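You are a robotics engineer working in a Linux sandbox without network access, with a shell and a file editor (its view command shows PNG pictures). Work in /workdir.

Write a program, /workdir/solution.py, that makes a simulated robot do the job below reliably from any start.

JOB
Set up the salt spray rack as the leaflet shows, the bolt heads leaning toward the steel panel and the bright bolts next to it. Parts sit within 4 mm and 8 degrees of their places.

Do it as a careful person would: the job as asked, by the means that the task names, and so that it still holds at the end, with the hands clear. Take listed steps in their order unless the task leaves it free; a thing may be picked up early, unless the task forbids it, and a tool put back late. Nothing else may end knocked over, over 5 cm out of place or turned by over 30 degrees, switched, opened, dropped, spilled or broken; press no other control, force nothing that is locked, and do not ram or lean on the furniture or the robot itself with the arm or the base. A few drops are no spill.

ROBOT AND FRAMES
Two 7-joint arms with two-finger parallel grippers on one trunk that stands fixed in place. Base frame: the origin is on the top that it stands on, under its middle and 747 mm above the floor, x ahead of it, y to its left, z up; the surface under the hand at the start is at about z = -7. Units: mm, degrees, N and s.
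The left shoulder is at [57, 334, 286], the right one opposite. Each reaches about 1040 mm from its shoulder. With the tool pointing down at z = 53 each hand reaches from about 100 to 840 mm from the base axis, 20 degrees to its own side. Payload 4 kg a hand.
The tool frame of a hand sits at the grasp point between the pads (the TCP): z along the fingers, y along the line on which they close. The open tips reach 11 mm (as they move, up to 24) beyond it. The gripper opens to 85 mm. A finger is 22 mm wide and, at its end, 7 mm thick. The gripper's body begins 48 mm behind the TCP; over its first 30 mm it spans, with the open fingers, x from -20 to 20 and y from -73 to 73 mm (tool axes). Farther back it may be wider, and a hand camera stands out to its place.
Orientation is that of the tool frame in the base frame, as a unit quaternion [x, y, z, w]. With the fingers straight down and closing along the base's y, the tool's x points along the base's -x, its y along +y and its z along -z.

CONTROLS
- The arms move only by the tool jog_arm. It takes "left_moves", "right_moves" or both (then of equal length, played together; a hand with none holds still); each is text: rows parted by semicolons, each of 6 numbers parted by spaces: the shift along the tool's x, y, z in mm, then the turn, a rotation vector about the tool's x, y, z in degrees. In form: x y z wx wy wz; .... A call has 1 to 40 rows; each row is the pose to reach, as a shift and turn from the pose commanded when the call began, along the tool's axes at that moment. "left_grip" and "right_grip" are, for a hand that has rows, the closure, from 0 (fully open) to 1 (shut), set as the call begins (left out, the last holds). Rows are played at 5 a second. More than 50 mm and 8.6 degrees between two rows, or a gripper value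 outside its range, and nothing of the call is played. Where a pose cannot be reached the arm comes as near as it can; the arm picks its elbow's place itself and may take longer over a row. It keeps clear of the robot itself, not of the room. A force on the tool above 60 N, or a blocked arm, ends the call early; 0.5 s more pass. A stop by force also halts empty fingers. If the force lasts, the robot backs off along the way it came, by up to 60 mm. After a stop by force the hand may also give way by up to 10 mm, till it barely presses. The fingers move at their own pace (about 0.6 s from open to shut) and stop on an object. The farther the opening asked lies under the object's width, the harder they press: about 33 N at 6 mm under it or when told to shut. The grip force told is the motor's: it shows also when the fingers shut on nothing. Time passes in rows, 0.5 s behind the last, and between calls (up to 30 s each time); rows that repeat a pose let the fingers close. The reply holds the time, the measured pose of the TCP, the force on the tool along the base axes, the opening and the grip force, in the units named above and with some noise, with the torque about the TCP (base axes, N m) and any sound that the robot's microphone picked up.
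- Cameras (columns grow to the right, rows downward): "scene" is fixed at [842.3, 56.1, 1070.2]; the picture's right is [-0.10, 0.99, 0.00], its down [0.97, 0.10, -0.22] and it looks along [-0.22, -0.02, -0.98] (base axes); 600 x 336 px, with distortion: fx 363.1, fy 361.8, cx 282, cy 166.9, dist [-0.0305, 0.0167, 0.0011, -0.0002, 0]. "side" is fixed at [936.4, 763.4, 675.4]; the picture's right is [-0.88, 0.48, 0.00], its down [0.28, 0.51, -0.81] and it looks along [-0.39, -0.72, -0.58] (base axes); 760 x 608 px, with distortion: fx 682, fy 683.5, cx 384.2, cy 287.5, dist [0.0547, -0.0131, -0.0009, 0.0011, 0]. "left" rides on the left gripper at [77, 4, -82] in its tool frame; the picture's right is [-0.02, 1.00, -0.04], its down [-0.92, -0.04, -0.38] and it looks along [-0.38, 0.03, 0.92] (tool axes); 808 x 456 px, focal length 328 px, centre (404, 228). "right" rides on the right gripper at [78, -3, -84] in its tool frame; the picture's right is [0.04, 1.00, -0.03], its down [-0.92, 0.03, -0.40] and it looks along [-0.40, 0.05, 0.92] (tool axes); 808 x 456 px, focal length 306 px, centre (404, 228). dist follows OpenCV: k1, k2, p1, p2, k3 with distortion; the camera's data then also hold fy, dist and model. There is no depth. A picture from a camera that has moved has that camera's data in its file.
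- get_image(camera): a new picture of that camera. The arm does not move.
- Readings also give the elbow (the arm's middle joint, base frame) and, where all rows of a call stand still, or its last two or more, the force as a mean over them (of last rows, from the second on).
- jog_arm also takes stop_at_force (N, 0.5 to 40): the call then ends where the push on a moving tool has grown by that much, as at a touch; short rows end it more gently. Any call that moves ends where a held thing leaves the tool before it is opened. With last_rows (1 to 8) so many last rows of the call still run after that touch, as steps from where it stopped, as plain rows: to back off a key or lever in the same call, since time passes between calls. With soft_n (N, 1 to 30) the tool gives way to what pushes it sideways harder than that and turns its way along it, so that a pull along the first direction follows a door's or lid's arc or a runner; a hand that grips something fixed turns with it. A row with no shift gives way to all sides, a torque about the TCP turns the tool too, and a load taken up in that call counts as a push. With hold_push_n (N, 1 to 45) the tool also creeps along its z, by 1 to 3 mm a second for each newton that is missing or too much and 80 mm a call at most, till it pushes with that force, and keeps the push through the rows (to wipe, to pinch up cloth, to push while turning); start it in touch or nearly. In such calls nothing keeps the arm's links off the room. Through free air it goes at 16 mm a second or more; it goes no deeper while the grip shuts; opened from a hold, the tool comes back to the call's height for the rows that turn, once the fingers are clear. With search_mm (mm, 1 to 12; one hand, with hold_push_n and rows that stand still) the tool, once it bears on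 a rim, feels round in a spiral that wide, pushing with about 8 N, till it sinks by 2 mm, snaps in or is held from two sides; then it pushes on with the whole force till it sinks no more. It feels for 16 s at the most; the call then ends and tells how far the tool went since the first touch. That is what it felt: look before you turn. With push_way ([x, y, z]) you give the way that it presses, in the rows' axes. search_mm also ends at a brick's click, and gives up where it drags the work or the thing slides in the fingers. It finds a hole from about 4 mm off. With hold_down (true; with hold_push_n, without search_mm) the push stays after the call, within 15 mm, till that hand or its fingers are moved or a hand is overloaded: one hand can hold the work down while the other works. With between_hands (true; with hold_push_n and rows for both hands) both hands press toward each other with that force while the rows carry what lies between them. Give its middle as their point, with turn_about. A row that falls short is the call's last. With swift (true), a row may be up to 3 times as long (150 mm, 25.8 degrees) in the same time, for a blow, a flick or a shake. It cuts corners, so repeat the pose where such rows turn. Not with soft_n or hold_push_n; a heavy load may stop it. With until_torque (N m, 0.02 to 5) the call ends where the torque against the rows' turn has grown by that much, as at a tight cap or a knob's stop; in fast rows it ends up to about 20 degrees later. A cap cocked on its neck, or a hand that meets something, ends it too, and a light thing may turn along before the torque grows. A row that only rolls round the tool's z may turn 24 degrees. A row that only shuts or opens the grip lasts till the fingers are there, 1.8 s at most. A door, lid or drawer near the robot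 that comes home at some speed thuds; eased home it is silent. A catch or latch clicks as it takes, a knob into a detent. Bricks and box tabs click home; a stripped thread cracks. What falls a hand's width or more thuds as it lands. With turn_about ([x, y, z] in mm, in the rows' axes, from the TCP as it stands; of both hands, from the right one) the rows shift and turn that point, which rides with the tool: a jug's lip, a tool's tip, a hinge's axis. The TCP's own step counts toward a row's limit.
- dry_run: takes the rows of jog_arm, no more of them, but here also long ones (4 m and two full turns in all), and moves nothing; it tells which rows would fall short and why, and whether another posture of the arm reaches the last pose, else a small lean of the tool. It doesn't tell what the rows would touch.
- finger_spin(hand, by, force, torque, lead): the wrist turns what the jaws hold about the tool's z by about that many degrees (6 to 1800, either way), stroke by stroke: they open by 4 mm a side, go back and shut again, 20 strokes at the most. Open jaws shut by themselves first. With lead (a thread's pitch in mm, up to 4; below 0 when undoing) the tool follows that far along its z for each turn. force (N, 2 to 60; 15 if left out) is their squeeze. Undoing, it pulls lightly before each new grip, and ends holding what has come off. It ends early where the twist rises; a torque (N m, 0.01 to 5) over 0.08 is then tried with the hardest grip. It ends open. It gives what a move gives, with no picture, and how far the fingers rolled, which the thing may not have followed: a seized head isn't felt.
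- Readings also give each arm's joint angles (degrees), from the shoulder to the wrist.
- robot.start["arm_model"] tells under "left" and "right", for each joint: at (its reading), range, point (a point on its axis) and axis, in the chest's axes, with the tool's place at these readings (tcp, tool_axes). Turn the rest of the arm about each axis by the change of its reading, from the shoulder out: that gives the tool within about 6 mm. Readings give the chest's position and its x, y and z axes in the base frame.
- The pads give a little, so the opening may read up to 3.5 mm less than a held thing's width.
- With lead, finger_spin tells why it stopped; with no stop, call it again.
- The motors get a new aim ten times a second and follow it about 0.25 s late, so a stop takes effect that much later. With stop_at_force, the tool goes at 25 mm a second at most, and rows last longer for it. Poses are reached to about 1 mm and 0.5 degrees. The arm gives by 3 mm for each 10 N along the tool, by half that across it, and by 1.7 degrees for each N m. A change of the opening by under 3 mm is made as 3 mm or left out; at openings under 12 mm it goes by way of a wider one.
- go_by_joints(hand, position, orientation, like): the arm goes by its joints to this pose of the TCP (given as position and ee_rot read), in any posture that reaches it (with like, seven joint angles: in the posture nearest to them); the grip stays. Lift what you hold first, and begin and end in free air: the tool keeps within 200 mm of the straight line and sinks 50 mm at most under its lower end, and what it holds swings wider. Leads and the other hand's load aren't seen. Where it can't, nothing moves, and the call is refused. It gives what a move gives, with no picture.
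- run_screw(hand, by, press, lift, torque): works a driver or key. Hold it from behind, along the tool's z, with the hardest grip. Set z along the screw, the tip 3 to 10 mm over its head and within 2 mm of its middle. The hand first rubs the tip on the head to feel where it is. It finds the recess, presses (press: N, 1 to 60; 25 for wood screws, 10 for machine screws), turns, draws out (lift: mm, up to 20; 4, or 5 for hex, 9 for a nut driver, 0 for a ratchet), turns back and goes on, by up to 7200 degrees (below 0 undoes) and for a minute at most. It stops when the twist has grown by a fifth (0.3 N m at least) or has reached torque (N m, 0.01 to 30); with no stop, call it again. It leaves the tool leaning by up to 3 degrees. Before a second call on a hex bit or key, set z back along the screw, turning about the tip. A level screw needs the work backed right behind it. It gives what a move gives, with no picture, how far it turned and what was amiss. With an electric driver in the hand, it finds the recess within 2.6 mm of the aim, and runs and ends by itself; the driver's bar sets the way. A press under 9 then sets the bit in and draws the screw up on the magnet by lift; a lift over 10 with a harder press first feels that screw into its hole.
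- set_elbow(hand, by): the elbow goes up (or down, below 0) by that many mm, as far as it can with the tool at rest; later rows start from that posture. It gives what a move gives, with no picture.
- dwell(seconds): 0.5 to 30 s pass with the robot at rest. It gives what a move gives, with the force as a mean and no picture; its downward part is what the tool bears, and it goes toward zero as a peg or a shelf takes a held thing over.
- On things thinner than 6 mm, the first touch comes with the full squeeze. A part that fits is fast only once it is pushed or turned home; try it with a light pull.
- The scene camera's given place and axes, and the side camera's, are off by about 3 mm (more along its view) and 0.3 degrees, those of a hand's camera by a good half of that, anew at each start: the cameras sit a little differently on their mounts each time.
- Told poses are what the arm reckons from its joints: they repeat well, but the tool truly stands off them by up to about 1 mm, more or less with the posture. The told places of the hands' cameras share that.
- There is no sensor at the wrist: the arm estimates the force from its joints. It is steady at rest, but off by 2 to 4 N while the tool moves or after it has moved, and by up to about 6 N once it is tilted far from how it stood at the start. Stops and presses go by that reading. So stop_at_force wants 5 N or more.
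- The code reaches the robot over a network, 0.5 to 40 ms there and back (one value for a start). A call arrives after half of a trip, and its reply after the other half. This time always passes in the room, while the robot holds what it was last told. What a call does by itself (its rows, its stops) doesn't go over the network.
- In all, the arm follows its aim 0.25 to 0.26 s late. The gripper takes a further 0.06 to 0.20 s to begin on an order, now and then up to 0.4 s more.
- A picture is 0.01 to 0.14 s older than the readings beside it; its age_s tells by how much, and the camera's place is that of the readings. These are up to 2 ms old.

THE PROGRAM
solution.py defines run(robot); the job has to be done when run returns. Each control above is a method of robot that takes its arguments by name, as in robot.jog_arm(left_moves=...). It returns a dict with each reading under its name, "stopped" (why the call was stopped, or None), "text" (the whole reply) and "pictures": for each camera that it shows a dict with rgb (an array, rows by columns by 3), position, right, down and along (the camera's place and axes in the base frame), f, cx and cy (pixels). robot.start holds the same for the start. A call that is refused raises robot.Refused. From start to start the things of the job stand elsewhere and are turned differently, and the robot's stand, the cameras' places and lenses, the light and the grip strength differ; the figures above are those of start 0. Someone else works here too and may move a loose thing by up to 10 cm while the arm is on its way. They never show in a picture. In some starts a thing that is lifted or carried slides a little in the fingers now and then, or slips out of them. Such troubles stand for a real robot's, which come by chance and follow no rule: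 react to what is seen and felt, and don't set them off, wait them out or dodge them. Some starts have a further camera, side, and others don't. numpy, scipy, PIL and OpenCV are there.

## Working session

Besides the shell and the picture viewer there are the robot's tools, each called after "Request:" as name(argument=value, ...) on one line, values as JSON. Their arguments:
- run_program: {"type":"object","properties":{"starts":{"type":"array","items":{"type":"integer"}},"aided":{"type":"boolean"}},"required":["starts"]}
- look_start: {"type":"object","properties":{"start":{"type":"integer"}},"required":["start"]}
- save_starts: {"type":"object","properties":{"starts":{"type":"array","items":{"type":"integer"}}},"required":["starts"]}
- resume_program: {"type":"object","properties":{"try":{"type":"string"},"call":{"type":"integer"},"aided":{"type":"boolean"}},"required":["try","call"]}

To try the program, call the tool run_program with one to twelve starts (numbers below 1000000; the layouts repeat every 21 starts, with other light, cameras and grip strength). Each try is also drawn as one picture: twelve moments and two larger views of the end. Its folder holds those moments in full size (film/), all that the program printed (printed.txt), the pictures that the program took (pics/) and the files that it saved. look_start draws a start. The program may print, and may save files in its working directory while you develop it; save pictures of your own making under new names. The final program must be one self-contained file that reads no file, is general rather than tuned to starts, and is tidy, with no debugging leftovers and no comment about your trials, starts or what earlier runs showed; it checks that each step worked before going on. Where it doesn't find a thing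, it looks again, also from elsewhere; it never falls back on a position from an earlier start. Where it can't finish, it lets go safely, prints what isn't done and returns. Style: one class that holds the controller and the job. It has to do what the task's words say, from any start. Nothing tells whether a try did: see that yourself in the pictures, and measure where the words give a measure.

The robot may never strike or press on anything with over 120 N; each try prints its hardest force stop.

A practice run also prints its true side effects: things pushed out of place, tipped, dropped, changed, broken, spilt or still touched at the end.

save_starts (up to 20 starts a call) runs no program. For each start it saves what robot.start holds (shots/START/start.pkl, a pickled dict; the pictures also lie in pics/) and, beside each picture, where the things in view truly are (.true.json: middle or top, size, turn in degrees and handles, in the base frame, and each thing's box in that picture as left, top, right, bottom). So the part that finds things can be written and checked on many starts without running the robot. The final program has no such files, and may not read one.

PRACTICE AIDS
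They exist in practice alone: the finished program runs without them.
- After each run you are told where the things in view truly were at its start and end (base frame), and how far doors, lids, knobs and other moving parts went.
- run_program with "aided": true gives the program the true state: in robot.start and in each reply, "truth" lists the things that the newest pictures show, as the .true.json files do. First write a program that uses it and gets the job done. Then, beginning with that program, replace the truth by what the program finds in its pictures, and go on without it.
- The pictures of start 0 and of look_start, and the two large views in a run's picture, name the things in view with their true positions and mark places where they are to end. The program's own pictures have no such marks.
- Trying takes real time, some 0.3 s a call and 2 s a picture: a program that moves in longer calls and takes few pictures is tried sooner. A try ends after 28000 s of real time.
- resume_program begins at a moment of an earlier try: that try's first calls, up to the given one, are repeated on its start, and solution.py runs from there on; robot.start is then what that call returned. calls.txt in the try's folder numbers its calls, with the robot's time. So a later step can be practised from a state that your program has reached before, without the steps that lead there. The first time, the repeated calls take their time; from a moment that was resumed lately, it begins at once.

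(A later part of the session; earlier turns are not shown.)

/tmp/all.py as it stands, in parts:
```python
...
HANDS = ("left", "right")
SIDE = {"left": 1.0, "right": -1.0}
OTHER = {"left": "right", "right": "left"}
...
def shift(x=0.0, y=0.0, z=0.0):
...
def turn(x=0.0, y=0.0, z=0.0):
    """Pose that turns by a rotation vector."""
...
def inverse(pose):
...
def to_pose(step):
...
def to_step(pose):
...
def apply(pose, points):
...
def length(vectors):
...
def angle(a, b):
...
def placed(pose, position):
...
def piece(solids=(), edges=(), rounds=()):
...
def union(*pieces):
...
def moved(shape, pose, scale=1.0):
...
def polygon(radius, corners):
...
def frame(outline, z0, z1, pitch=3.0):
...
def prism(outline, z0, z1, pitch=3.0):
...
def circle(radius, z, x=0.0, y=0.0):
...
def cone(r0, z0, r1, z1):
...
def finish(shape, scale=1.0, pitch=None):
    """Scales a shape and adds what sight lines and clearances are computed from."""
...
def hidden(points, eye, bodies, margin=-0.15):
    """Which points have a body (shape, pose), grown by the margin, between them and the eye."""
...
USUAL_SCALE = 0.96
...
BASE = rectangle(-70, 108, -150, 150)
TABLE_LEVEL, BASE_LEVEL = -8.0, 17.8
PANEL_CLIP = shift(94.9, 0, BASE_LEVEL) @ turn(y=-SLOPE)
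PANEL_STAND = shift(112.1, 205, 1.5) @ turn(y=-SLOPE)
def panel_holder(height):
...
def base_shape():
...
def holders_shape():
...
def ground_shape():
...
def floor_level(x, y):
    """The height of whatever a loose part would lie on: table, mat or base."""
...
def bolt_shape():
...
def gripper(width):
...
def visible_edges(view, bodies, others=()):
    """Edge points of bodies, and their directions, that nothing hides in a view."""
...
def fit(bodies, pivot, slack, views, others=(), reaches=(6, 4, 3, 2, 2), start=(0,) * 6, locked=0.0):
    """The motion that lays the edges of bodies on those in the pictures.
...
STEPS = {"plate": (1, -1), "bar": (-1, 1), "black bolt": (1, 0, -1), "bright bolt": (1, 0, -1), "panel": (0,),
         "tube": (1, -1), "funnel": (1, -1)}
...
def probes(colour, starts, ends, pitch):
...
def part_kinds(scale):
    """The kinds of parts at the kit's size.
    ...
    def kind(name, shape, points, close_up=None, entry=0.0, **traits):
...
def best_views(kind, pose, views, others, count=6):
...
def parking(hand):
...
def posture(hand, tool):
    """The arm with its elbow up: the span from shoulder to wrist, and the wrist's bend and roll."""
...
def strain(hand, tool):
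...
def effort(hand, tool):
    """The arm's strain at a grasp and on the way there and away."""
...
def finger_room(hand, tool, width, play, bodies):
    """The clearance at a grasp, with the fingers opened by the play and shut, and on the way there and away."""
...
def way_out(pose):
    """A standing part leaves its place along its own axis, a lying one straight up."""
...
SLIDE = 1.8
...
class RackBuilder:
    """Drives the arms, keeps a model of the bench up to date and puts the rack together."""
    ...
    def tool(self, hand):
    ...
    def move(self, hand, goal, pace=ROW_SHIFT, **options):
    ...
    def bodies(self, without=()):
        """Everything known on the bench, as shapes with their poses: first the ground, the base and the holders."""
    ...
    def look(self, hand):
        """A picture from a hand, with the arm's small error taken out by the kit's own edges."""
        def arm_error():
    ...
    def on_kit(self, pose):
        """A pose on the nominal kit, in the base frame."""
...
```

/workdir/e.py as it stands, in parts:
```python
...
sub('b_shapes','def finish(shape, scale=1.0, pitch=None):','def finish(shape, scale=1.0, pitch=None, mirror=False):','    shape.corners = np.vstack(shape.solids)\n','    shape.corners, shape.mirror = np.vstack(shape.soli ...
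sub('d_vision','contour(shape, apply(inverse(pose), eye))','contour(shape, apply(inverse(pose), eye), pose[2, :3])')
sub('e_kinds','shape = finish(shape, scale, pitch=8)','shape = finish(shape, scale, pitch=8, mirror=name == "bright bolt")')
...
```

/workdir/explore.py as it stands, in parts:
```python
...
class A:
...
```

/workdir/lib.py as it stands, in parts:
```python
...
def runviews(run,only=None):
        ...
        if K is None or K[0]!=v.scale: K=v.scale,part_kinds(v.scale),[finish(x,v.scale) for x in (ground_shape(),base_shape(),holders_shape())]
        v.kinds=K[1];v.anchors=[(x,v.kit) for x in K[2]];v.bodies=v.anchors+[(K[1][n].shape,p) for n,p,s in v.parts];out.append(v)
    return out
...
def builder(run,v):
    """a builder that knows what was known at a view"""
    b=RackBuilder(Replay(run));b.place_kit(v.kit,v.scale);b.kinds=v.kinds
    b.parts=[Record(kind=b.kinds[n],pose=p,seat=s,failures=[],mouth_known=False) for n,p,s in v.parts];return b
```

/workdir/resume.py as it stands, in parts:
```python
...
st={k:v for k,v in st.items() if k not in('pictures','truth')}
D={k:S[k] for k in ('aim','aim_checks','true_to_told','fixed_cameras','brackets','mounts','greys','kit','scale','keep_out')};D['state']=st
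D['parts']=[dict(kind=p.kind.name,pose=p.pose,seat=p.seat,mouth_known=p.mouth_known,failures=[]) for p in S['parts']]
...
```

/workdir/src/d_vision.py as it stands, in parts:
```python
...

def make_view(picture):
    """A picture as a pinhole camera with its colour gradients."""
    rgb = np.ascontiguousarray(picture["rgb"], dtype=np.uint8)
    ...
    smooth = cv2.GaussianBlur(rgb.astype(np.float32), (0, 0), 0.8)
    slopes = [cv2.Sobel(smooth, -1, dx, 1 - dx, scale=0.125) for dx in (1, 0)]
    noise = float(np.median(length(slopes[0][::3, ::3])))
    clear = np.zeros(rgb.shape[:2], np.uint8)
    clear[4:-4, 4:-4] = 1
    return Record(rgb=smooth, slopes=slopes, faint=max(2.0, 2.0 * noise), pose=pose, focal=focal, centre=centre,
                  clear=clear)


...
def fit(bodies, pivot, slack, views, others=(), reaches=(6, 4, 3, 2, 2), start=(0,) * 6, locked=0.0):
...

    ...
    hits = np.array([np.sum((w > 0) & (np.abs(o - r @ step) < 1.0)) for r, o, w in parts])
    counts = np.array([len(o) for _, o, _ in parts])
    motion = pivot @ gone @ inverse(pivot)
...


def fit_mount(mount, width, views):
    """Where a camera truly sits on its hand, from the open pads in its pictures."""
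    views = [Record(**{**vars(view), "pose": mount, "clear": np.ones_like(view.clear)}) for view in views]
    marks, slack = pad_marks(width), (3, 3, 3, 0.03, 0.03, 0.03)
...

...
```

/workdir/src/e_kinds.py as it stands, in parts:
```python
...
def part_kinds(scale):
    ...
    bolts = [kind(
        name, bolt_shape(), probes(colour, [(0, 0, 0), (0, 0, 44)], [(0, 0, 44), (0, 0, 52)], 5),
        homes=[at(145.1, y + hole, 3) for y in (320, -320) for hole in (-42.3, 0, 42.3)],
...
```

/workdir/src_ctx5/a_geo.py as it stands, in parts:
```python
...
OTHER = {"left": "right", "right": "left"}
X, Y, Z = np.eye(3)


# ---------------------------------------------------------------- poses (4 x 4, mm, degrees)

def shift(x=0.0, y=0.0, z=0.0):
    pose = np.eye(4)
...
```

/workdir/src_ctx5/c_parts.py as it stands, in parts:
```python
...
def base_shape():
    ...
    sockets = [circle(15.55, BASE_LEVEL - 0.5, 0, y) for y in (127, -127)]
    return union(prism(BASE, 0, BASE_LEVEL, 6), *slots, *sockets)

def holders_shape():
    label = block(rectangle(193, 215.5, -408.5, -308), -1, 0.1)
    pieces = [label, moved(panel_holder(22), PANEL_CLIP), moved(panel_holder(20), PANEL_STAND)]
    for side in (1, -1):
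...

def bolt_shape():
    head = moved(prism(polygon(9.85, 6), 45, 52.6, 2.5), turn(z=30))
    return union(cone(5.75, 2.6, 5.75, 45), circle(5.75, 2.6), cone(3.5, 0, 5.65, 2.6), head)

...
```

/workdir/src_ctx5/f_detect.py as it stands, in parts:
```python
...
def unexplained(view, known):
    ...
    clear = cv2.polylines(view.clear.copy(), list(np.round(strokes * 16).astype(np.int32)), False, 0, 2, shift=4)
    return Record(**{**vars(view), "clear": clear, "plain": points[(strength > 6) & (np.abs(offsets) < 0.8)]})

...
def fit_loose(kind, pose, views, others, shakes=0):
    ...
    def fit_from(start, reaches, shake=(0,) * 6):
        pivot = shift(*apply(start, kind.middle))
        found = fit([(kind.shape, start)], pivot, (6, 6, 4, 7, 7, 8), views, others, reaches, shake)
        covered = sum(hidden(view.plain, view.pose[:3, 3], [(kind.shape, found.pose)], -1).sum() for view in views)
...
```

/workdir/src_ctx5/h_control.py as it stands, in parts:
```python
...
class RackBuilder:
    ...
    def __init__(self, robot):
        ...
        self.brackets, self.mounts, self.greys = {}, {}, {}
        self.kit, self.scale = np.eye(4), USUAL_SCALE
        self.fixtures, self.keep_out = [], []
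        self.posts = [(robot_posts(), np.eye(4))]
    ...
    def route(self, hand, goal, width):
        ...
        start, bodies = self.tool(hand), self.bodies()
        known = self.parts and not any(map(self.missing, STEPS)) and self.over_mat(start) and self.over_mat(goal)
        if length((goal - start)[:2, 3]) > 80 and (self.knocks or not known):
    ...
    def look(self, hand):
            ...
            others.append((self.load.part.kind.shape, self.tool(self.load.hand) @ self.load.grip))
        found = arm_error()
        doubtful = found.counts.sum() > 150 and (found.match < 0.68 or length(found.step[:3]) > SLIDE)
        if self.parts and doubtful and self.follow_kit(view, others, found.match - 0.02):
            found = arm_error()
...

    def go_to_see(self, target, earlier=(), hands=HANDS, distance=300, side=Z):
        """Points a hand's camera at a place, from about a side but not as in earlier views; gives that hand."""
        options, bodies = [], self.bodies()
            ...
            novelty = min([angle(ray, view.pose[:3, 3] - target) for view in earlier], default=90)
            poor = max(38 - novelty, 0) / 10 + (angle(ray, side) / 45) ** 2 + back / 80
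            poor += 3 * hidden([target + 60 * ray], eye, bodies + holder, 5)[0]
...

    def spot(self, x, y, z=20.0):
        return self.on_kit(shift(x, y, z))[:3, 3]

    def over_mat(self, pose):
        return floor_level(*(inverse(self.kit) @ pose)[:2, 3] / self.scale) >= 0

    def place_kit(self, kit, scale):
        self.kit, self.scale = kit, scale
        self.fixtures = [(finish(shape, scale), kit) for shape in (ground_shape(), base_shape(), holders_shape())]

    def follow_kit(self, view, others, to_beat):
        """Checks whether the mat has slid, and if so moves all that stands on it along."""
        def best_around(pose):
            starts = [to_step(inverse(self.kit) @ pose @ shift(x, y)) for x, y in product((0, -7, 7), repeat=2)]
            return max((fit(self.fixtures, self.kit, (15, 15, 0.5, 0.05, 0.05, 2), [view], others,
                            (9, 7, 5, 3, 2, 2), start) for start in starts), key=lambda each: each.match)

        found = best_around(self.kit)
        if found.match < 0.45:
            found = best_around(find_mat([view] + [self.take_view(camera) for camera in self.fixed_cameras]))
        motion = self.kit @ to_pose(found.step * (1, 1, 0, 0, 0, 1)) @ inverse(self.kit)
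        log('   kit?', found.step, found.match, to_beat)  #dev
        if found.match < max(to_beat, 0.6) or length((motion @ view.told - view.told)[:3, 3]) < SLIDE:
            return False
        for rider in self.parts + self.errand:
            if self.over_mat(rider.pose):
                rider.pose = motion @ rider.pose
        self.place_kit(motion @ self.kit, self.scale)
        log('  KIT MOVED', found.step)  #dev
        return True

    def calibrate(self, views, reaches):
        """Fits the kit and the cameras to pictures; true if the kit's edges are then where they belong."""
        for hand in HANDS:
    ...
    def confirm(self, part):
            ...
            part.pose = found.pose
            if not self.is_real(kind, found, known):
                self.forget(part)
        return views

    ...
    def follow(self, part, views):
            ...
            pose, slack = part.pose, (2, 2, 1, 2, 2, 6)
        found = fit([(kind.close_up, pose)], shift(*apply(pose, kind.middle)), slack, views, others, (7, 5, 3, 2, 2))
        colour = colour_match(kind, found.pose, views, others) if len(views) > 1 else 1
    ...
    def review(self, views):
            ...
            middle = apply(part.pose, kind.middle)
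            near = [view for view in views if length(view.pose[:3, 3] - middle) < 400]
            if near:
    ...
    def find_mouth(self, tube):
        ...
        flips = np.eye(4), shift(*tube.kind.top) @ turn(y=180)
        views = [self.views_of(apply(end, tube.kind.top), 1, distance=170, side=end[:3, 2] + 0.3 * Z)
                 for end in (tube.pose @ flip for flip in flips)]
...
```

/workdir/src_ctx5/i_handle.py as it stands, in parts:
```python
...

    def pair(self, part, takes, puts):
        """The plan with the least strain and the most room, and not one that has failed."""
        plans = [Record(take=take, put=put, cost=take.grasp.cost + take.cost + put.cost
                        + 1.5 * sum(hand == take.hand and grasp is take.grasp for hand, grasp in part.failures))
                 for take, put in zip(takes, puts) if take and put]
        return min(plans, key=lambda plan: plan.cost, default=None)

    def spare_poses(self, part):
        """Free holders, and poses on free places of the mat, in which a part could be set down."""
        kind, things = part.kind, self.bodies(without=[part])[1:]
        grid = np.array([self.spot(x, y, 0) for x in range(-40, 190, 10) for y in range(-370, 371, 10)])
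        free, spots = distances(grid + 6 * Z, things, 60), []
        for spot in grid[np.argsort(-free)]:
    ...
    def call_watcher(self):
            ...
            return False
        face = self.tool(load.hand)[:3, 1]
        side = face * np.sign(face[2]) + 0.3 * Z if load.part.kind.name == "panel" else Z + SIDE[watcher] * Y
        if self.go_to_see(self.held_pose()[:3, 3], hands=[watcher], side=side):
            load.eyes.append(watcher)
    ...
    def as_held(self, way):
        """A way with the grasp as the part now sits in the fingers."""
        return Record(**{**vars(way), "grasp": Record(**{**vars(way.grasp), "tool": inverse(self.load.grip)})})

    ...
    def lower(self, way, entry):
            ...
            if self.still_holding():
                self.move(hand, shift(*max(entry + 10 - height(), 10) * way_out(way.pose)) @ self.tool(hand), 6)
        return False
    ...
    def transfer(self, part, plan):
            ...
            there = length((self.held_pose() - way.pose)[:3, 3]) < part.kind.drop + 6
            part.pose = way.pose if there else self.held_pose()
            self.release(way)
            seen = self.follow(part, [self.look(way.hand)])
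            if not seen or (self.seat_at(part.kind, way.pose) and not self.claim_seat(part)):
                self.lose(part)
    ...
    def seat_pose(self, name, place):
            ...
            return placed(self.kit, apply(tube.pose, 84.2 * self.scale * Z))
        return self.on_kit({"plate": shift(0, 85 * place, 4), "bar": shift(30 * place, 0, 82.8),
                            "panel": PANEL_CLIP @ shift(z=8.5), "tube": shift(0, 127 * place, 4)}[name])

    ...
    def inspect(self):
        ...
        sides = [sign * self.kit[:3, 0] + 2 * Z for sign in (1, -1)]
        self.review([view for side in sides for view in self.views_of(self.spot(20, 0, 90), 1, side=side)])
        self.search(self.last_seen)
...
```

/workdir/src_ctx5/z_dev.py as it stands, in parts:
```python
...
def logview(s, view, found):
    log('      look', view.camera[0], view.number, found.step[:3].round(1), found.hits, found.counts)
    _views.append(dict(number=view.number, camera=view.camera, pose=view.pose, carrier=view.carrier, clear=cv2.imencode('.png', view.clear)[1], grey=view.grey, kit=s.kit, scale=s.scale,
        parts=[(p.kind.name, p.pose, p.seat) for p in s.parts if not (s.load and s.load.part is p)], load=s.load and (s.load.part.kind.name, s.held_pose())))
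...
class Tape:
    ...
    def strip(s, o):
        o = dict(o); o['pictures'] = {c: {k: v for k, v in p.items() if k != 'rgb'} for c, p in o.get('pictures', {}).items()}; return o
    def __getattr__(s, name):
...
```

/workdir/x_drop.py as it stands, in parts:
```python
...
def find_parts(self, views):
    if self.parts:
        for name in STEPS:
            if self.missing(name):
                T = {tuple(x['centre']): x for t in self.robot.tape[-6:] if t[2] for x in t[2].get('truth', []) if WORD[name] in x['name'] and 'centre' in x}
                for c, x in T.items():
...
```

```bash
cd /workdir && python3 - <<'E'
from ed import *
sub('a_geo','''X, Y, Z = np.eye(3)
''','''X, Y, Z = np.eye(3)


def altered(record, **changes):
    return Record(**{**vars(record), **changes})
''')
sub('d_vision','''def make_view(picture):
    """A picture as a pinhole camera with its colour gradients."""''','''def gradients(image):
    """An image's slopes along its columns and rows, and the slope under which it's all grain."""
    slopes = [cv2.Sobel(image, -1, dx, 1 - dx, scale=0.125) for dx in (1, 0)]
    return dict(slopes=slopes, faint=max(2.0, 2.0 * float(np.median(length(slopes[0][::3, ::3])))))


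def tint(rgb):
    """Redness, blueness and lightness on a log scale."""
    red, green, blue = np.moveaxis(np.log(rgb + 4), -1, 0)
    return np.stack([red - green, blue - green, green], -1)


def make_view(picture):
    """A picture as a pinhole camera; share is how much of a shape's outline can be expected to show."""''',
'''    slopes = [cv2.Sobel(smooth, -1, dx, 1 - dx, scale=0.125) for dx in (1, 0)]
    noise = float(np.median(length(slopes[0][::3, ::3])))
''','''    hues = cv2.GaussianBlur(tint(smooth) * np.float32([200, 150, 30]), (0, 0), 0.5)
''',
'''    return Record(rgb=smooth, slopes=slopes, faint=max(2.0, 2.0 * noise), pose=pose, focal=focal, centre=centre,
                  clear=clear)''','''    return Record(rgb=smooth, pose=pose, focal=focal, centre=centre, clear=clear, share=1.0, hues=gradients(hues),
                  **gradients(smooth))''',
'counts = np.array([len(o) for _, o, _ in parts])','counts = np.array([view.share * len(points) for view, (points, _) in zip(views, edges)])',
'''[Record(**{**vars(view), "pose": mount, "clear": np.ones_like(view.clear)}) for view in views]''','[altered(view, pose=mount, clear=np.ones_like(view.clear)) for view in views]')
put('f_detect','tint','''
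def suited(views, kind, pose):
    """The views as a part shows best: a lying bright bolt mirrors the ground, and only hue outlines it."""
    by_hue = kind.name == "bright bolt" and abs(pose[2, 2]) < 0.7
    return [altered(view, share=0.75, **view.hues) for view in views] if by_hue else views
''')
sub('f_detect','''Record(**{**vars(view), "clear": clear, "plain": points[(strength > 6) & (np.abs(offsets) < 0.8)]})''','altered(view, clear=clear, plain=points[(strength > 6) & (np.abs(offsets) < 0.8)])',
'found = fit([(kind.shape, start)], pivot, (6, 6, 4, 7, 7, 8), views, others, reaches, shake)','''doubt = 6, 6, 4, 7, 7, 8
        found = fit([(kind.shape, start)], pivot, doubt, suited(views, kind, start), others, reaches, shake)''')
sub('c_parts','''def bolt_shape():
    head = moved(prism(polygon(9.85, 6), 45, 52.6, 2.5), turn(z=30))
    return union(cone(5.75, 2.6, 5.75, 45), circle(5.75, 2.6), cone(3.5, 0, 5.65, 2.6), head)''','''def bolt_shape(shiny):
    head = moved(prism(polygon(9.85, 6), 45, 52.6, 2.5), turn(z=30))
    end = circle(3.5, 0) if shiny else circle(5.75, 2.6)
    return union(cone(5.75, 2.6, 5.75, 45), cone(3.5, 0, 5.65, 2.6), end, head)''')
sub('e_kinds','name, bolt_shape(), probes(','name, bolt_shape(colour == "shiny"), probes(')
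sub('h_control','''        found = fit([(kind.close_up, pose)], shift(*apply(pose, kind.middle)), slack, views, others, (7, 5, 3, 2, 2))''',
'''        views = suited(views, kind, pose)
        found = fit([(kind.close_up, pose)], shift(*apply(pose, kind.middle)), slack, views, others, (7, 5, 3, 2, 2))''',
'near = [view for view in views if length(view.pose[:3, 3] - middle) < 400]','near = [view for view in suited(views, kind, part.pose) if length(view.pose[:3, 3] - middle) < 400]')
sub('i_handle','''Record(**{**vars(way), "grasp": Record(**{**vars(way.grasp), "tool": inverse(self.load.grip)})})''','altered(way, grasp=altered(way.grasp, tool=inverse(self.load.grip)))')
E
cat t22.py; cat tr.py; python3 - <<'E'
import json
T=json.load(open('/workdir/shots/0/pics/000_side.true.json')) if __import__('os').path.exists('/workdir/shots/0/pics/000_side.true.json') else None
print([t for t in (T if isinstance(T,list) else T.get('things',T)) if 'panel' in str(t)] if T else __import__('os').listdir('/workdir/shots/0'))
E
```

```text
from lib import *
import lib
# first survey on recorded starts
for st in map(int,sys.argv[1:]):
    b=RackBuilder(Replay(f'007_start{st}'));kit,scale,V,P=pickle.load(open(f'/tmp/sv{st}.pkl','rb'));b.place_kit(kit,scale);b.kinds=part_kinds(b.scale);Q={};lib.log=lambda*a:a[0]=='   cand' and Q.setdefault(a[1],[]).append('%d%s'%(a[-2]*100,'' if a[-1] else '-'))
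    t=time.time();b.find_parts(V)
    err=[min([(length(apply(q.pose,q.kind.middle)-apply(p.pose,q.kind.middle))) for q in b.parts if q.kind.name==p.kind.name],default=999) for p in P]
    print(st,round(time.time()-t),'maxerr',np.round(sorted(err)[-2:],1),' '.join(n[:3]+':'+','.join(q) for n,q in Q.items()),flush=True)
import json,numpy as np,glob
def truth(s):
    best=None
    for f in glob.glob(f'shots/{s}/pics/*.true.json'):
        t=json.load(open(f))['things']
        if best is None or len(t)>len(best): best=t
    return best
def frame(T):
    P=[np.array(t['centre']) for t in T if 'plate' in t['name']]
    P.sort(key=lambda p:p[1])
    o=(P[0]+P[1])/2; ey=P[1]-P[0]; L=np.linalg.norm(ey); ey/=L
    ex=np.array([ey[1],-ey[0],0])
    return o,ex,ey,L
[{'name': 'steel reference panel', 'centre': [568.0, 264.0, 42.0], 'size': [47.0, 1.0, 75.0], 'yaw': 88.0, 'tilt': 20, 'foot_top_z': [7.0, 77.0], 'box': [434, 377, 472, 440]}]
```

```bash
cd /workdir && cat > t30.py <<'E'
from lib import *
import lib
C=pickle.load(open('bright.pkl','rb'))+[('011_start34',[225,227],[172,228,8,86,None])];L=[];lib.log=lambda *a:L.append(a)
for run,n,t in C:
    V=runviews(run,n[-2:]);b=builder(run,V[-1]);k=b.kinds['bright bolt'];c=apply(b.kit,t[:3])
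    b.parts=[p for p in b.parts if p.kind is not k or length(apply(p.pose,k.middle)-c)>30];L.clear()
    yaw={220:14,109:29,169:-131,172:-48}[t[0]];T=shift(*c)@turn(z=yaw)@turn(y=t[3])@shift(*-k.middle)
    P=b.detect(k,1,V);out=[]
    for p in P:
        part=Record(kind=k,pose=p,seat=None);ok=b.follow(part,V);out=[round(length(apply(part.pose,k.middle)-c),1),round(angle(part.pose[:3,2],T[:3,2])),ok,round(L[-1][3],2)]
    print(run,n[-2:],out,'true',max([round(a[-2],2) for a in L if a[0]=='   cand' and length(a[2]-t[:3])<15],default=0),'false',max([round(a[-2],2) for a in L if a[0]=='   cand' and length(a[2]-t[:3])>35],default=0))
E
(time python3 t30.py) 2>&1 | tail -20 & (ls /tmp/sv*.pkl | wc -l; grep -l "sv{" t*.py); wait
```

```text
7
t10.py
t12.py
t2.py
t22.py
t3.py
t4.py
t5.py
t6.py
015_start9 [209, 211] [np.float64(0.6), 1, True, np.float64(0.51)] true 0.44 false 0.37
015_start9 [213, 215] [np.float64(0.9), 2, True, np.float64(0.58)] true 0.5 false 0
015_start9 [308, 310] [np.float64(0.4), 1, True, np.float64(0.59)] true 0.54 false 0
015_start9 [312, 314] [np.float64(3.1), 2, True, np.float64(0.57)] true 0.5 false 0
015_start28 [183, 185] [np.float64(1.1), 2, True, np.float64(0.48)] true 0.42 false 0.35
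015_start28 [241, 243] [np.float64(1.5), 1, True, np.float64(0.6)] true 0.51 false 0
015_start28 [245, 247] [np.float64(1.2), 5, True, np.float64(0.6)] true 0.51 false 0
015_start28 [255, 257] [np.float64(1.1), 5, True, np.float64(0.68)] true 0.57 false 0
015_start28 [259, 261] [np.float64(1.4), 5, True, np.float64(0.64)] true 0.57 false 0
015_start28 [275, 277] [np.float64(1.0), 5, True, np.float64(0.64)] true 0.55 false 0
015_start28 [279, 281] [np.float64(1.2), 5, True, np.float64(0.58)] true 0.5 false 0
015_start28 [289, 291] [np.float64(4.3), 22, True, np.float64(0.63)] true 0.5 false 0
015_start28 [311, 313] [np.float64(1.5), 2, True, np.float64(0.63)] true 0.54 false 0
015_start28 [336, 338] [np.float64(1.3), 5, True, np.float64(0.53)] true 0.49 false 0
015_start28 [341, 343] [np.float64(1.3), 4, True, np.float64(0.59)] true 0.51 false 0
011_start34 [225, 227] [np.float64(2.0), 1, True, np.float64(0.55)] true 0.53 false 0

real	0m28.472s
user	0m28.262s
sys	0m0.192s
```

```bash
cd /workdir && cat > t31.py <<'E'
from lib import *
import lib
for run in sys.argv[1:]:
    r=Replay(run);N=[d['number'] for d in pickle.load(open(r.dir+'/views.pkl','rb')) if d['parts']];R=[];G=None
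    for k in range(0,len(N),20):
      for v in runviews(run,N[k:k+20]):
        if G is None:
            H=holders_shape();n=len(panel_holder(22).edges);H=piece(H.solids[:1]+H.solids[2:],H.edges[n:],H.rounds)
            G=[finish(x,v.scale) for x in (ground_shape(),union(base_shape(),moved(panel_holder(22),PANEL_CLIP)),H)]
        F=[(g,v.kit) for g in G];oth=v.bodies[3:]+([(v.kinds[v.load[0]].shape,v.load[1])] if v.load else [])
        m=fit(F[::2],v.carrier,[3]*3+[.1]*3,[v],oth+F[1:2],(7,5,3,2,2))
        F=[(g,m.motion@v.kit) for g in G];oth=[(s,m.motion@p) for s,p in oth]
        b=fit(F[1:2],F[1][1],(5,5,.05,.01,.01,1),[v],oth+F[::2],(7,5,3,2,2))
        b0=fit(F[1:2],F[1][1],[.01]*6,[v],oth+F[::2],(2,))
        j=fit(F,v.carrier,[1.2]*3+[.05]*3,[v],oth,(3,2,2))
        P=visible_edges(v,F[1:2],oth)[0];d=length(apply(b.motion,P)-P).mean() if len(P) else 0
        R.append([v.number,m.counts[0],m.match,b.counts[0],b.match,b0.match,d,*b.step[[0,1,5]],(m.hits[0]+b.hits[0]-j.hits[0])/(j.counts[0]+5)])
    R=np.array(R);ok=(R[:,1]>100)&(R[:,3]>80);Q=R[ok]
    print(run,len(R),ok.sum(),'mat match',np.percentile(Q[:,2],[0,10,50]),'base',np.percentile(Q[:,4],[0,10,50]),'d',np.percentile(Q[:,6],[50,90,100]),'gain',np.percentile(Q[:,-1],[50,90,100]))
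    print(Q[Q[:,6]>1.2][:6]) if (Q[:,6]>1.2).any() else 0
E
python3 t31.py 010_start21 013_start3 011_start39 > /tmp/o1 2>&1 & python3 t31.py 013_start17 015_start9 011_start34 > /tmp/o2 2>&1; wait; cat /tmp/o1 /tmp/o2
```

```text
010_start21 118 92 mat match [0.6  0.8  0.87] base [0.56 0.73 0.83] d [0.34 0.77 1.94] gain [0.   0.02 0.12]
[[370.   105.     0.75 149.     0.86   0.43   1.94  -1.05   1.99  -0.46   0.03]]
013_start3 134 93 mat match [0.3  0.67 0.83] base [0.46 0.67 0.8 ] d [0.25 0.49 1.76] gain [0.   0.01 0.03]
[[382.   337.     0.87 117.     0.84   0.76   1.76  -1.82  -0.18   0.05   0.03]]
011_start39 114 82 mat match [0.65 0.8  0.86] base [0.55 0.74 0.81] d [0.27 1.64 1.94] gain [0.   0.06 0.19]
[[275.   101.     0.82 147.     0.74   0.12   1.94   1.43  -1.18  -0.15   0.19]
 [276.   758.     0.87 296.     0.75   0.53   1.53   0.96  -0.94  -0.31   0.05]
 [279.   194.     0.86 166.     0.72   0.17   1.6    1.14  -1.01  -0.13   0.05]
 [291.   297.     0.85 109.     0.82   0.13   1.51   0.96  -0.95  -0.11   0.06]
 [293.   272.     0.8   87.     0.86   0.09   1.61   0.94  -1.01  -0.13   0.06]
 [296.   200.     0.81  84.     0.88   0.07   1.54   0.93  -0.9   -0.14   0.02]]
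013_start17 163 111 mat match [0.33 0.66 0.84] base [0.57 0.76 0.84] d [0.2  0.52 1.7 ] gain [0.   0.02 0.07]
[[130.   496.     0.93 114.     0.91   0.83   1.7   -1.69  -0.13   0.01   0.03]
 [157.   155.     0.76 143.     0.86   0.83   1.24   0.22   1.14   0.05   0.07]]
015_start9 303 243 mat match [0.32 0.69 0.87] base [0.54 0.71 0.79] d [ 4.16  5.26 10.88] gain [0.06 0.16 0.33]
[[128.   156.     0.57 143.     0.81   0.84   1.53  -0.    -1.54   0.     0.07]
 [134.   300.     0.85 171.     0.8    0.83   1.3    0.08  -1.47   0.14   0.04]
 [156.   540.     0.86  82.     0.66   0.73  10.88 -10.84  -0.    -0.02  -0.  ]
 [389.   122.     0.85 115.     0.65   0.15   2.74   1.89  -1.98  -0.     0.22]
 [390.   868.     0.44 294.     0.62   0.27   2.77   2.6    0.49   0.17   0.09]
 [393.   217.     0.88 144.     0.67   0.09   4.56   1.25  -4.31  -0.07   0.14]]
011_start34 154 113 mat match [0.38 0.8  0.85] base [0.68 0.76 0.85] d [0.24 0.46 3.26] gain [0.   0.01 0.03]
[[113.   209.     0.86 100.     0.72   0.59   3.26   3.29  -0.14   0.07   0.03]]
```

```bash
cd /workdir && python3 - <<'E'
from ed import *
sub('c_parts','''    return union(prism(BASE, 0, BASE_LEVEL, 6), *slots, *sockets)''','''    return union(prism(BASE, 0, BASE_LEVEL, 6), moved(panel_holder(22), PANEL_CLIP), *slots, *sockets)''',
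'pieces = [label, moved(panel_holder(22), PANEL_CLIP), moved(panel_holder(20), PANEL_STAND)]','pieces = [label, moved(panel_holder(20), PANEL_STAND)]')
sub('d_vision','''def fit_mount(''','''def fit_slide(bodies, view, others):
    """Fits bodies that may have slid over the table, starting ever farther off till they match."""
    pose, tries = bodies[0][1], []
    steps = [0, 7, -7, *range(18, 100, 12), *range(-18, -100, -12)]
    for start in sorted(product(steps, steps), key=length):
        tries.append(fit(bodies, pose, (15, 15, 0.5, 0.05, 0.05, 2), [view], others, (9, 7, 5, 3, 2, 2),
                         (*start, 0, 0, 0, 0)))
        best = max(tries, key=lambda each: each.match * (each.counts[0] > 100))
        if len(tries) >= 9 and best.match > 0.5:
            break
    return altered(best, motion=pose @ to_pose(best.step * (1, 1, 0, 0, 0, 1)) @ inverse(pose))


def fit_mount(''')
sub('h_control','''        self.kit, self.scale = np.eye(4), USUAL_SCALE
        self.fixtures''','''        self.kit, self.base_on_kit, self.scale = np.eye(4), np.eye(4), USUAL_SCALE
        self.fixtures''',
'''        known = self.parts and not any(map(self.missing, STEPS)) and self.over_mat(start) and self.over_mat(goal)''',
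'''        known = self.parts and not any(map(self.missing, STEPS)) and min(map(self.floor_under, (start, goal))) >= 0''',
'''        found = arm_error()
        doubtful''','''        if self.parts:
            self.follow_base(view, others)
        found = arm_error()
        doubtful''')
put('h_control','on_kit','''
    def on_base(self, pose):
        """A pose on the rack's base at its nominal size, in the robot's frame."""
        return self.kit @ self.base_on_kit @ placed(pose, pose[:3, 3] * self.scale)
''')
put('h_control','spot','''
    def spot(self, x, y, z=20.0):
        return apply(self.kit, np.multiply((x, y, z), self.scale))
''')
put('h_control','over_mat','''
    def floor_under(self, pose):
        return floor_level(*(inverse(self.kit) @ pose)[:2, 3] / self.scale)
''')
put('h_control','place_kit','''
    def place_kit(self, kit, scale):
        self.kit, self.scale = kit, scale
        self.fixtures = [(finish(ground_shape(), scale), kit), (finish(base_shape(), scale), kit @ self.base_on_kit),
                         (finish(holders_shape(), scale), kit)]

    def carry_along(self, motion, floor):
        """Moves the parts, and the places that a hand is bound for, that are over a floor which has slid."""
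        for rider in self.parts + self.errand:
            if self.floor_under(rider.pose) >= floor:
                rider.pose = motion @ rider.pose

    def follow_base(self, view, others):
        """Checks whether the base has slid on the mat."""
        ground, base, holders = self.fixtures
        mat = fit([ground, holders], view.told, [3] * 3 + [0.1] * 3, [view], others + [base], (7, 5, 3, 2, 2))
        view, others = altered(view, pose=inverse(mat.motion) @ view.pose), others + [holders]
        unmoved = fit([base], base[1], [0.01] * 6, [view], others, [2])
        if min(mat.counts[0], unmoved.counts[0]) > 100 and unmoved.match < 0.6 < mat.match:
            found = fit_slide([base], view, others)
            log('   base?', found.step, found.match, unmoved.match)  #dev
            if found.match > max(unmoved.match + 0.2, 0.6):
                self.carry_along(found.motion, BASE_LEVEL)
                self.base_on_kit = inverse(self.kit) @ found.motion @ base[1]
                self.place_kit(self.kit, self.scale)
                log('  BASE MOVED', to_step(self.base_on_kit))  #dev
''')
put('h_control','follow_kit','''
    def follow_kit(self, view, others, to_beat):
        """Checks whether the mat has slid on the table; true if so."""
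        found = fit_slide(self.fixtures, view, others)
        log('   kit?', found.step, found.match, to_beat)  #dev
        if found.match < max(to_beat, 0.6) or length((found.motion @ view.told - view.told)[:3, 3]) < SLIDE:
            return False
        self.carry_along(found.motion, 0)
        self.place_kit(found.motion @ self.kit, self.scale)
        log('  KIT MOVED', found.step)  #dev
        return True
''')
sub('i_handle','''        return self.on_kit({"plate": shift(0, 85 * place, 4), "bar": shift(30 * place, 0, 82.8),
                            "panel"''','''        return self.on_base({"plate": shift(0, 85 * place, 4), "bar": shift(30 * place, 0, 82.8),
                             "panel"''')
E
grep -n "on_kit(\|over_mat" src/*.py; sed -i "s/'kit','scale','keep_out')};/'kit','scale','keep_out','base_on_kit') if k in S};/" resume.py
sed -i 's/kit=s.kit, scale=s.scale,/kit=s.kit, base=s.base_on_kit, scale=s.scale,/' src/z_dev.py
python3 - <<'E'
s=open('/workdir/lib.py').read()
s=s.replace("v.anchors=[(x,v.kit) for x in K[2]];","v.base=d.get('base',np.eye(4));v.anchors=[(x,v.kit@m) for x,m in zip(K[2],(np.eye(4),v.base,np.eye(4)))];").replace("b=RackBuilder(Replay(run));b.place_kit","b=RackBuilder(Replay(run));b.base_on_kit=v.base;b.place_kit")
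s+='''
def at_state(run,n=None):
    """a builder at a checkpoint, with today's kinds"""
    r=Replay(run);b=RackBuilder(r);N=sorted(int(f.split('state')[-1][:-4]) for f in glob.glob(r.dir+'/state*.pkl'))
    if n is None: return N
    S=pickle.load(open(f'{r.dir}/state{n}.pkl','rb'));vars(b).update(S);b.place_kit(b.kit,b.scale);b.kinds=part_kinds(b.scale)
    for t in r.tape[:n+1]: b.state.update(t[2] or {})
    for p in b.parts: p.kind=b.kinds[p.kind.name];p.failures=[]
    return b
'''
open('/workdir/lib.py','w').write(s)
E
cat > t32.py <<'E'
from lib import *
import lib
# base/mat tracking replayed over a run's views
for run,a,z in eval(sys.argv[1]):
    r=Replay(run);N=[d['number'] for d in pickle.load(open(r.dir+'/views.pkl','rb')) if d['parts'] and a<=d['number']<=z];b=None;t=time.time()
    for k in range(0,len(N),10):
      for v in runviews(run,N[k:k+10]):
        if b is None: b=builder(run,v);S=at_state(run,at_state(run)[0])
        lib.log=lambda *x: ('MOVED' in x[0] or x[2]<.5) and print(run,v.number,*[np.round(y,2) if not isinstance(y,str) else y for y in x])
        p=r.reply(v.number)['pictures'][v.camera];v.told=make_view(p).pose@inverse(S.brackets[v.camera]);v.pose=v.told@S.mounts[v.camera]
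        oth=[(s,(b.kit@b.base_on_kit if seat else b.kit)@inverse(v.kit)@p) for (s,p),(_,_,seat) in zip(v.bodies[3:],v.parts)]+([(v.kinds[v.load[0]].shape,v.load[1])] if v.load else [])
        b.follow_base(v,oth);f=fit(b.fixtures,v.told,[1.2]*3+[.05]*3,[v],oth,(7,5,3,2,2))
        if f.counts.sum()>150 and (f.match<.68 or length(f.step[:3])>SLIDE): b.follow_kit(v,oth,f.match-.02)
    print(run,len(N),time.time()-t)
E
grep -n "== panel" runs/015_start28/dev.txt runs/015_start9/dev.txt | cut -c1-150 | head -5
python3 t32.py "[('015_start9',370,520),('011_start39',0,999)]" > /tmp/o1 2>&1 & python3 t32.py "[('015_start28',350,520),('013_start3',0,999)]" > /tmp/o2 2>&1; wait; cat /tmp/o1 /tmp/o2
```

```text
runs/015_start28/dev.txt:649:== panel 0 392 ('left', 'costs', array([0.11, 0.  , 0.92]), 'short', 1, 'lean', [23, 25])
runs/015_start9/dev.txt:544:== panel 0 342 ('left', 'costs', array([0.11, 0.  , 0.83]), 'short', 1, 'lean', [23, 25])
015_start9 385    kit? [-0.23  0.34 -0.13 -0.03  0.02  0.  ] 0.5 0.48
015_start9 389   BASE MOVED [ 2.83 -5.15  0.    0.    0.    0.28]
015_start9 477   BASE MOVED [ 2.02 -4.83  0.    0.    0.    0.28]
015_start9 54 17.16646933555603
011_start39 275   BASE MOVED [ 1.67 -1.23  0.    0.   -0.   -0.09]
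011_start39 114 12.02664828300476
015_start28 425    kit? [ 0.5   0.08  0.31 -0.03 -0.   -0.01] 0.48 0.46
015_start28 434    kit? [ 0.49  0.    0.33 -0.03 -0.01 -0.01] 0.48 0.46
015_start28 443    kit? [ 0.48 -0.    0.29 -0.02 -0.01  0.01] 0.46 0.44
015_start28 446    kit? [ 0.47  0.05  0.34 -0.02  0.   -0.01] 0.47 0.45
015_start28 449    kit? [ 0.39  0.03  0.32 -0.02 -0.01  0.01] 0.46 0.44
015_start28 467   KIT MOVED [ 4.07 41.91  0.01 -0.02  0.02 -0.09]
015_start28 480   BASE MOVED [ 2.02 20.46  0.    0.   -0.    1.58]
015_start28 58 50.074755907058716
013_start3 126    kit? [-0.19  0.49  0.55  0.01 -0.01  0.07] 0.45 0.43
013_start3 129    kit? [-0.2   0.46  0.53 -0.   -0.01  0.07] 0.42 0.4
013_start3 133    kit? [-0.21  0.47  0.66  0.02 -0.01  0.07] 0.49 0.47
013_start3 134 38.88138031959534
```

```bash
cd /workdir && python3 - <<'E'
from ed import *
sub('h_control','''"""Points a hand's camera at a place, from about a side but not as in earlier views; gives that hand."""''',
'''"""Points a hand's camera at a place, from near one of some sides but not as before; gives that hand."""''',
'def go_to_see(self, target, earlier=(), hands=HANDS, distance=300, side=Z):','def go_to_see(self, target, earlier=(), hands=HANDS, distance=300, sides=(Z,)):',
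'(angle(ray, side) / 45) ** 2','(angle(ray, np.array(sides)).min() / 45) ** 2',
'side=end[:3, 2] + 0.3 * Z)','sides=[end[:3, 2] + 0.3 * Z])')
sub('i_handle','''        face = self.tool(load.hand)[:3, 1]
        side = face * np.sign(face[2]) + 0.3 * Z if load.part.kind.name == "panel" else Z + SIDE[watcher] * Y
        if self.go_to_see(self.held_pose()[:3, 3], hands=[watcher], side=side):''','''        sides = [Z + SIDE[watcher] * Y]
        if load.part.kind.name == "panel":
            sides = [self.kit[:3, 0] + 0.6 * Z, -self.kit[:3, 0]]
        if self.go_to_see(self.held_pose()[:3, 3], hands=[watcher], sides=sides):''','1, side=side)','1, sides=[side])')
E
cat > t33.py <<'E'
from lib import *
import lib
lib.log=lambda *a:0
for run in sys.argv[1:]:
    n=[int(l.split()[3]) for l in open(f'runs/{run}/dev.txt') if l.startswith('== panel')][0]
    b=at_state(run,n);part=[p for p in b.parts if p.kind.name=='panel'][0];goal=b.seat_pose('panel',0)
    T=b.ways(part,part.pose);print(run,to_step(b.kit)[[0,1,5]].round())
    for hand in HANDS:
        b.load=None;t=[w for w in T if w.hand==hand];plan=b.pair(part,t,b.ways(part,goal,t,1))
        if not plan: print('  ',hand,'no plan');continue
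        b.load=Record(hand=hand,part=part,grip=inverse(plan.put.grasp.tool),width=1,eyes=[hand]);b.true_to_told={h:np.eye(4) for h in HANDS}
        b.aim={hand:b.over(plan.put,38),OTHER[hand]:parking(OTHER[hand])};b.held_pose=lambda:b.aim[hand]@b.load.grip;b.state[hand+'_grip_width']=1
        b.roll=lambda h:posture(h,b.aim[h]).roll
        def travel(h,t,w=None): b.aim[h]=t;return True
        b.travel=travel;b.call_watcher();w=OTHER[hand];eye=(b.aim[w]@b.mounts[w])[:3,3];P=b.over(plan.put,20)@b.load.grip
        pts=apply(P,part.kind.shape.edges[:,:3]);vis=1-hidden(pts,eye,b.bodies()+[(gripper(1),b.over(plan.put,20))]).mean()
        print('  ',hand,'cost %.2f'%plan.cost,'view angle to face %d'%angle(eye-apply(P,part.kind.middle),goal[:3,0]),'visible %.2f'%vis,'strain %.2f'%strain(w,b.aim[w]))
E
python3 t33.py 015_start9 015_start28 011_start34 011_start39 > /tmp/o1 2>&1 & python3 t33.py 013_start3 013_start17 010_start21 013_start26 > /tmp/o2 2>&1; wait; cat /tmp/o1 /tmp/o2
```

```text
015_start9 [422. -50.  41.]
   left cost 0.94 view angle to face 83 visible 0.15 strain 0.64
   right cost 1.22 view angle to face 18 visible 0.89 strain 0.00
015_start28 [411. -56.  45.]
   left cost 1.03 view angle to face 113 visible 0.47 strain 0.00
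   right cost 1.25 view angle to face 15 visible 0.90 strain 0.00
Traceback (most recent call last):
  File "/workdir/t33.py", line 5, in <module>
    n=[int(l.split()[3]) for l in open(f'runs/{run}/dev.txt') if l.startswith('== panel')][0]
      ~~~~~~~~~~~~~~~~~~~~~~~~~~~~~~~~~~~~~~~~~~~~~~~~~~~~~~~~~~~~~~~~~~~~~~~~~~~~~~~~~~~~^^^
IndexError: list index out of range
013_start3 [456.  88.   2.]
   left cost 1.28 view angle to face 55 visible 0.77 strain 0.00
   right cost 1.35 view angle to face 52 visible 0.82 strain 0.18
013_start17 [437.  66.   1.]
   left cost 1.27 view angle to face 54 visible 0.78 strain 0.00
   right cost 1.43 view angle to face 52 visible 0.81 strain 0.42
010_start21 [473.  75.  -2.]
   left cost 1.33 view angle to face 52 visible 0.78 strain 0.09
   right cost 1.55 view angle to face 55 visible 0.76 strain 0.10
013_start26 [461. -90.  46.]
   left cost 1.04 view angle to face 115 visible 0.33 strain 0.00
   right cost 1.59 view angle to face 14 visible 0.90 strain 0.00
```

```bash
cd /workdir && python3 - <<'E'
from ed import *
sub('h_control','''"""Points a hand's camera at a place, from near one of some sides but not as before; gives that hand."""''',
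'''"""Points a hand's camera at a place, from about a side but not as in earlier views; gives that hand."""''',
'sides=(Z,)):','side=Z):','(angle(ray, np.array(sides)).min() / 45) ** 2','(angle(ray, side) / 45) ** 2','sides=[end[:3, 2] + 0.3 * Z])','side=end[:3, 2] + 0.3 * Z)',
'''            if not self.is_real(kind, found, known):
                self.forget(part)
''','''            if self.is_real(kind, found, known):
                self.claim_seat(part)
            else:
                self.forget(part)
''')
sub('i_handle','''        sides = [Z + SIDE[watcher] * Y]
        if load.part.kind.name == "panel":
            sides = [self.kit[:3, 0] + 0.6 * Z, -self.kit[:3, 0]]
        if self.go_to_see(self.held_pose()[:3, 3], hands=[watcher], sides=sides):''','''        side = self.kit[:3, 0] + 0.6 * Z if load.part.kind.name == "panel" else Z + SIDE[watcher] * Y
        if self.go_to_see(self.held_pose()[:3, 3], hands=[watcher], side=side):''','1, sides=[side])','1, side=side)',
'''self.move(hand, shift(*max(entry + 10 - height(), 10) * way_out(way.pose)) @ self.tool(hand), 6)''','''self.move(hand, shift(*max(entry + 10 - height(), 25) * way_out(way.pose)) @ self.tool(hand), 6)''',
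'''            part.pose = way.pose if there else self.held_pose()
            self.release(way)
            seen = self.follow(part, [self.look(way.hand)])
''','''            part.pose, eyes = way.pose if there else self.held_pose(), self.load.eyes
            self.release(way)
            seen = self.follow(part, [self.look(hand) for hand in eyes])
''')
put('i_handle','pair','''
    def pair(self, part, takes, puts):
        """The plan with the least strain and the most room, and not one that has failed."""
        def cost(take, put):
            failures = sum(hand == take.hand and grasp is take.grasp for hand, grasp in part.failures)
            # The hand that the panel faces should stay free: only that one can see how the panel is held.
            blind = (part.kind.name == "panel") * max(SIDE[take.hand] * self.kit[1, 0], 0)
            return take.grasp.cost + take.cost + put.cost + 1.5 * failures + 5 * blind

        plans = [Record(take=take, put=put, cost=cost(take, put)) for take, put in zip(takes, puts) if take and put]
        return min(plans, key=lambda plan: plan.cost, default=None)
''')
E
grep "^==" runs/015_start4/dev.txt | head -8 | cut -c1-150; grep "^==" runs/015_start32/dev.txt | cut -c1-120| sed -n 5,16p
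cat > t34.py <<'E'
from lib import *
import lib
run,n,name=sys.argv[1],int(sys.argv[2]),sys.argv[3]
b=at_state(run,n);goal=b.seat_pose(*b.open_seats()[0]);ims=[]
for part in [p for p in b.parts if p.kind.name==name and not p.seat]:
    L=inverse(b.kit)@part.pose;print(to_step(L),'mid',apply(L,part.kind.middle),'base',apply(part.pose,part.kind.middle),'low',apply(L,part.kind.shape.corners)[:,2].min())
    T=b.ways(part,part.pose);P=b.ways(part,goal,T,part.kind.drop);print(len(T),'takes',sum(map(bool,P)),'direct')
    B=b.bodies(without=[part]);R=[]
    for i,g in enumerate(part.kind.grasps):
      for h in HANDS:
        for tw in part.kind.twins:
            t=part.pose@tw@g.tool
            if t[2,2]<-.2: R.append((round(finger_room(h,t,g.width,g.plays[-1],B),1),round(effort(h,t),1),h,i,round(angle(t[:3,2],-Z)),round(posture(h,t).span)))
    print('reachable',[tuple(map(str,r)) for r in sorted([r for r in R if r[1]<9],reverse=True)[:4]]);print('roomy',[tuple(map(str,r)) for r in sorted([r for r in R if r[0]>.3],key=lambda r:r[-1])[:4]])
    V=runviews(run,lambda d:d['number']<=n+40 and length(d['pose'][:3,3]-part.pose[:3,3])<380)
    for v in best_views(part.kind,part.pose,V,B,3): ims.append(draw(v,[(part.kind.shape,part.pose)],None,420,pad=50))
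mont(ims,3,'v/a.png')
E
```

```text
== plate 1 24 ('left', 'costs', array([0.  , 0.09, 0.01]), 'short', 0, 'lean', [0, 0])
== plate -1 54 ('left', 'costs', array([0., 0., 0.]), 'short', 0, 'lean', [0, 0])
== bar -1 73 ('left', 'costs', array([0.16, 0.13, 0.  ]), 'short', 0, 'lean', [9, 10])
== bar -1 96 ('left', 'costs', array([0.16, 0.13, 0.  ]), 'short', 0, 'lean', [9, 10])
== bar 1 114 None
== bar 1 126 None
== bar 1 137 None
== bar 1 147 None
== bar 1 104 ('right', 'costs', array([0.4 , 0.79, 0.5 ]), 'short', 0, 'lean', [1, 20])
== black bolt 1 135 ('left', 'costs', array([0.  , 0.  , 0.72]), 'short', 1, 'lean', [1, 20])
== black bolt 1 158 ('left', 'costs', array([0.  , 0.  , 0.72]), 'short', 1, 'lean', [2, 20])
== black bolt 0 176 ('right', 'costs', array([0.  , 0.  , 0.72]), 'short', 1, 'lean', [1, 20])
== black bolt 0 202 ('right', 'costs', array([2.69, 0.35, 0.37]), 'short', 0, 'lean', [1, 0])
== black bolt 0 222 ('left', 'costs', array([1.6 , 0.6 , 1.27]), 'short', 12, 'lean', [51, 20])
== black bolt -1 244 None
== black bolt -1 256 None
== black bolt -1 267 None
== black bolt -1 277 None
== black bolt -1 287 None
== black bolt -1 297 None
```

```bash
cd /workdir && python3 t34.py 015_start4 126 bar && cp v/a.png v/b.png; python3 t34.py 015_start32 256 "black bolt"; python3 -c "
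import cv2,numpy as np
a,b=cv2.imread('v/b.png'),cv2.imread('v/a.png');w=max(a.shape[1],b.shape[1]);cv2.imwrite('v/a.png',np.vstack([np.pad(x,((0,0),(0,w-x.shape[1]),(0,0))) for x in (a,b)]))"
```

```text
[ 231.47 -186.13    2.96  -55.17   -0.23 -170.36] mid [ 231.47 -186.13    2.96] base [688.81 -63.63   2.07] low -7.818848803001597
4 takes 0 direct
reachable [('2.6', '1.0', 'right', '53', '6', '721'), ('2.6', '1.0', 'right', '38', '6', '721'), ('0.7', '0.6', 'right', '50', '12', '706'), ('0.7', '0.6', 'right', '41', '12', '706')]
roomy [('0.7', '0.6', 'right', '41', '12', '706'), ('0.7', '0.6', 'right', '50', '12', '706'), ('2.6', '1.0', 'right', '38', '6', '721'), ('2.6', '1.0', 'right', '53', '6', '721')]
[  32.7  -271.7     5.84  -77.53   76.56 -111.73] mid [  54.43 -283.32    7.49] base [ 513.02 -232.7    11.18] low 0.5879388900710616
0 takes 0 direct
reachable [('-1.6', '0.8', 'right', '10', '21', '567'), ('-1.6', '0.0', 'right', '15', '21', '567'), ('-3.4', '0.0', 'right', '20', '39', '509'), ('-3.6', '0.9', 'right', '40', '25', '373')]
roomy []
```

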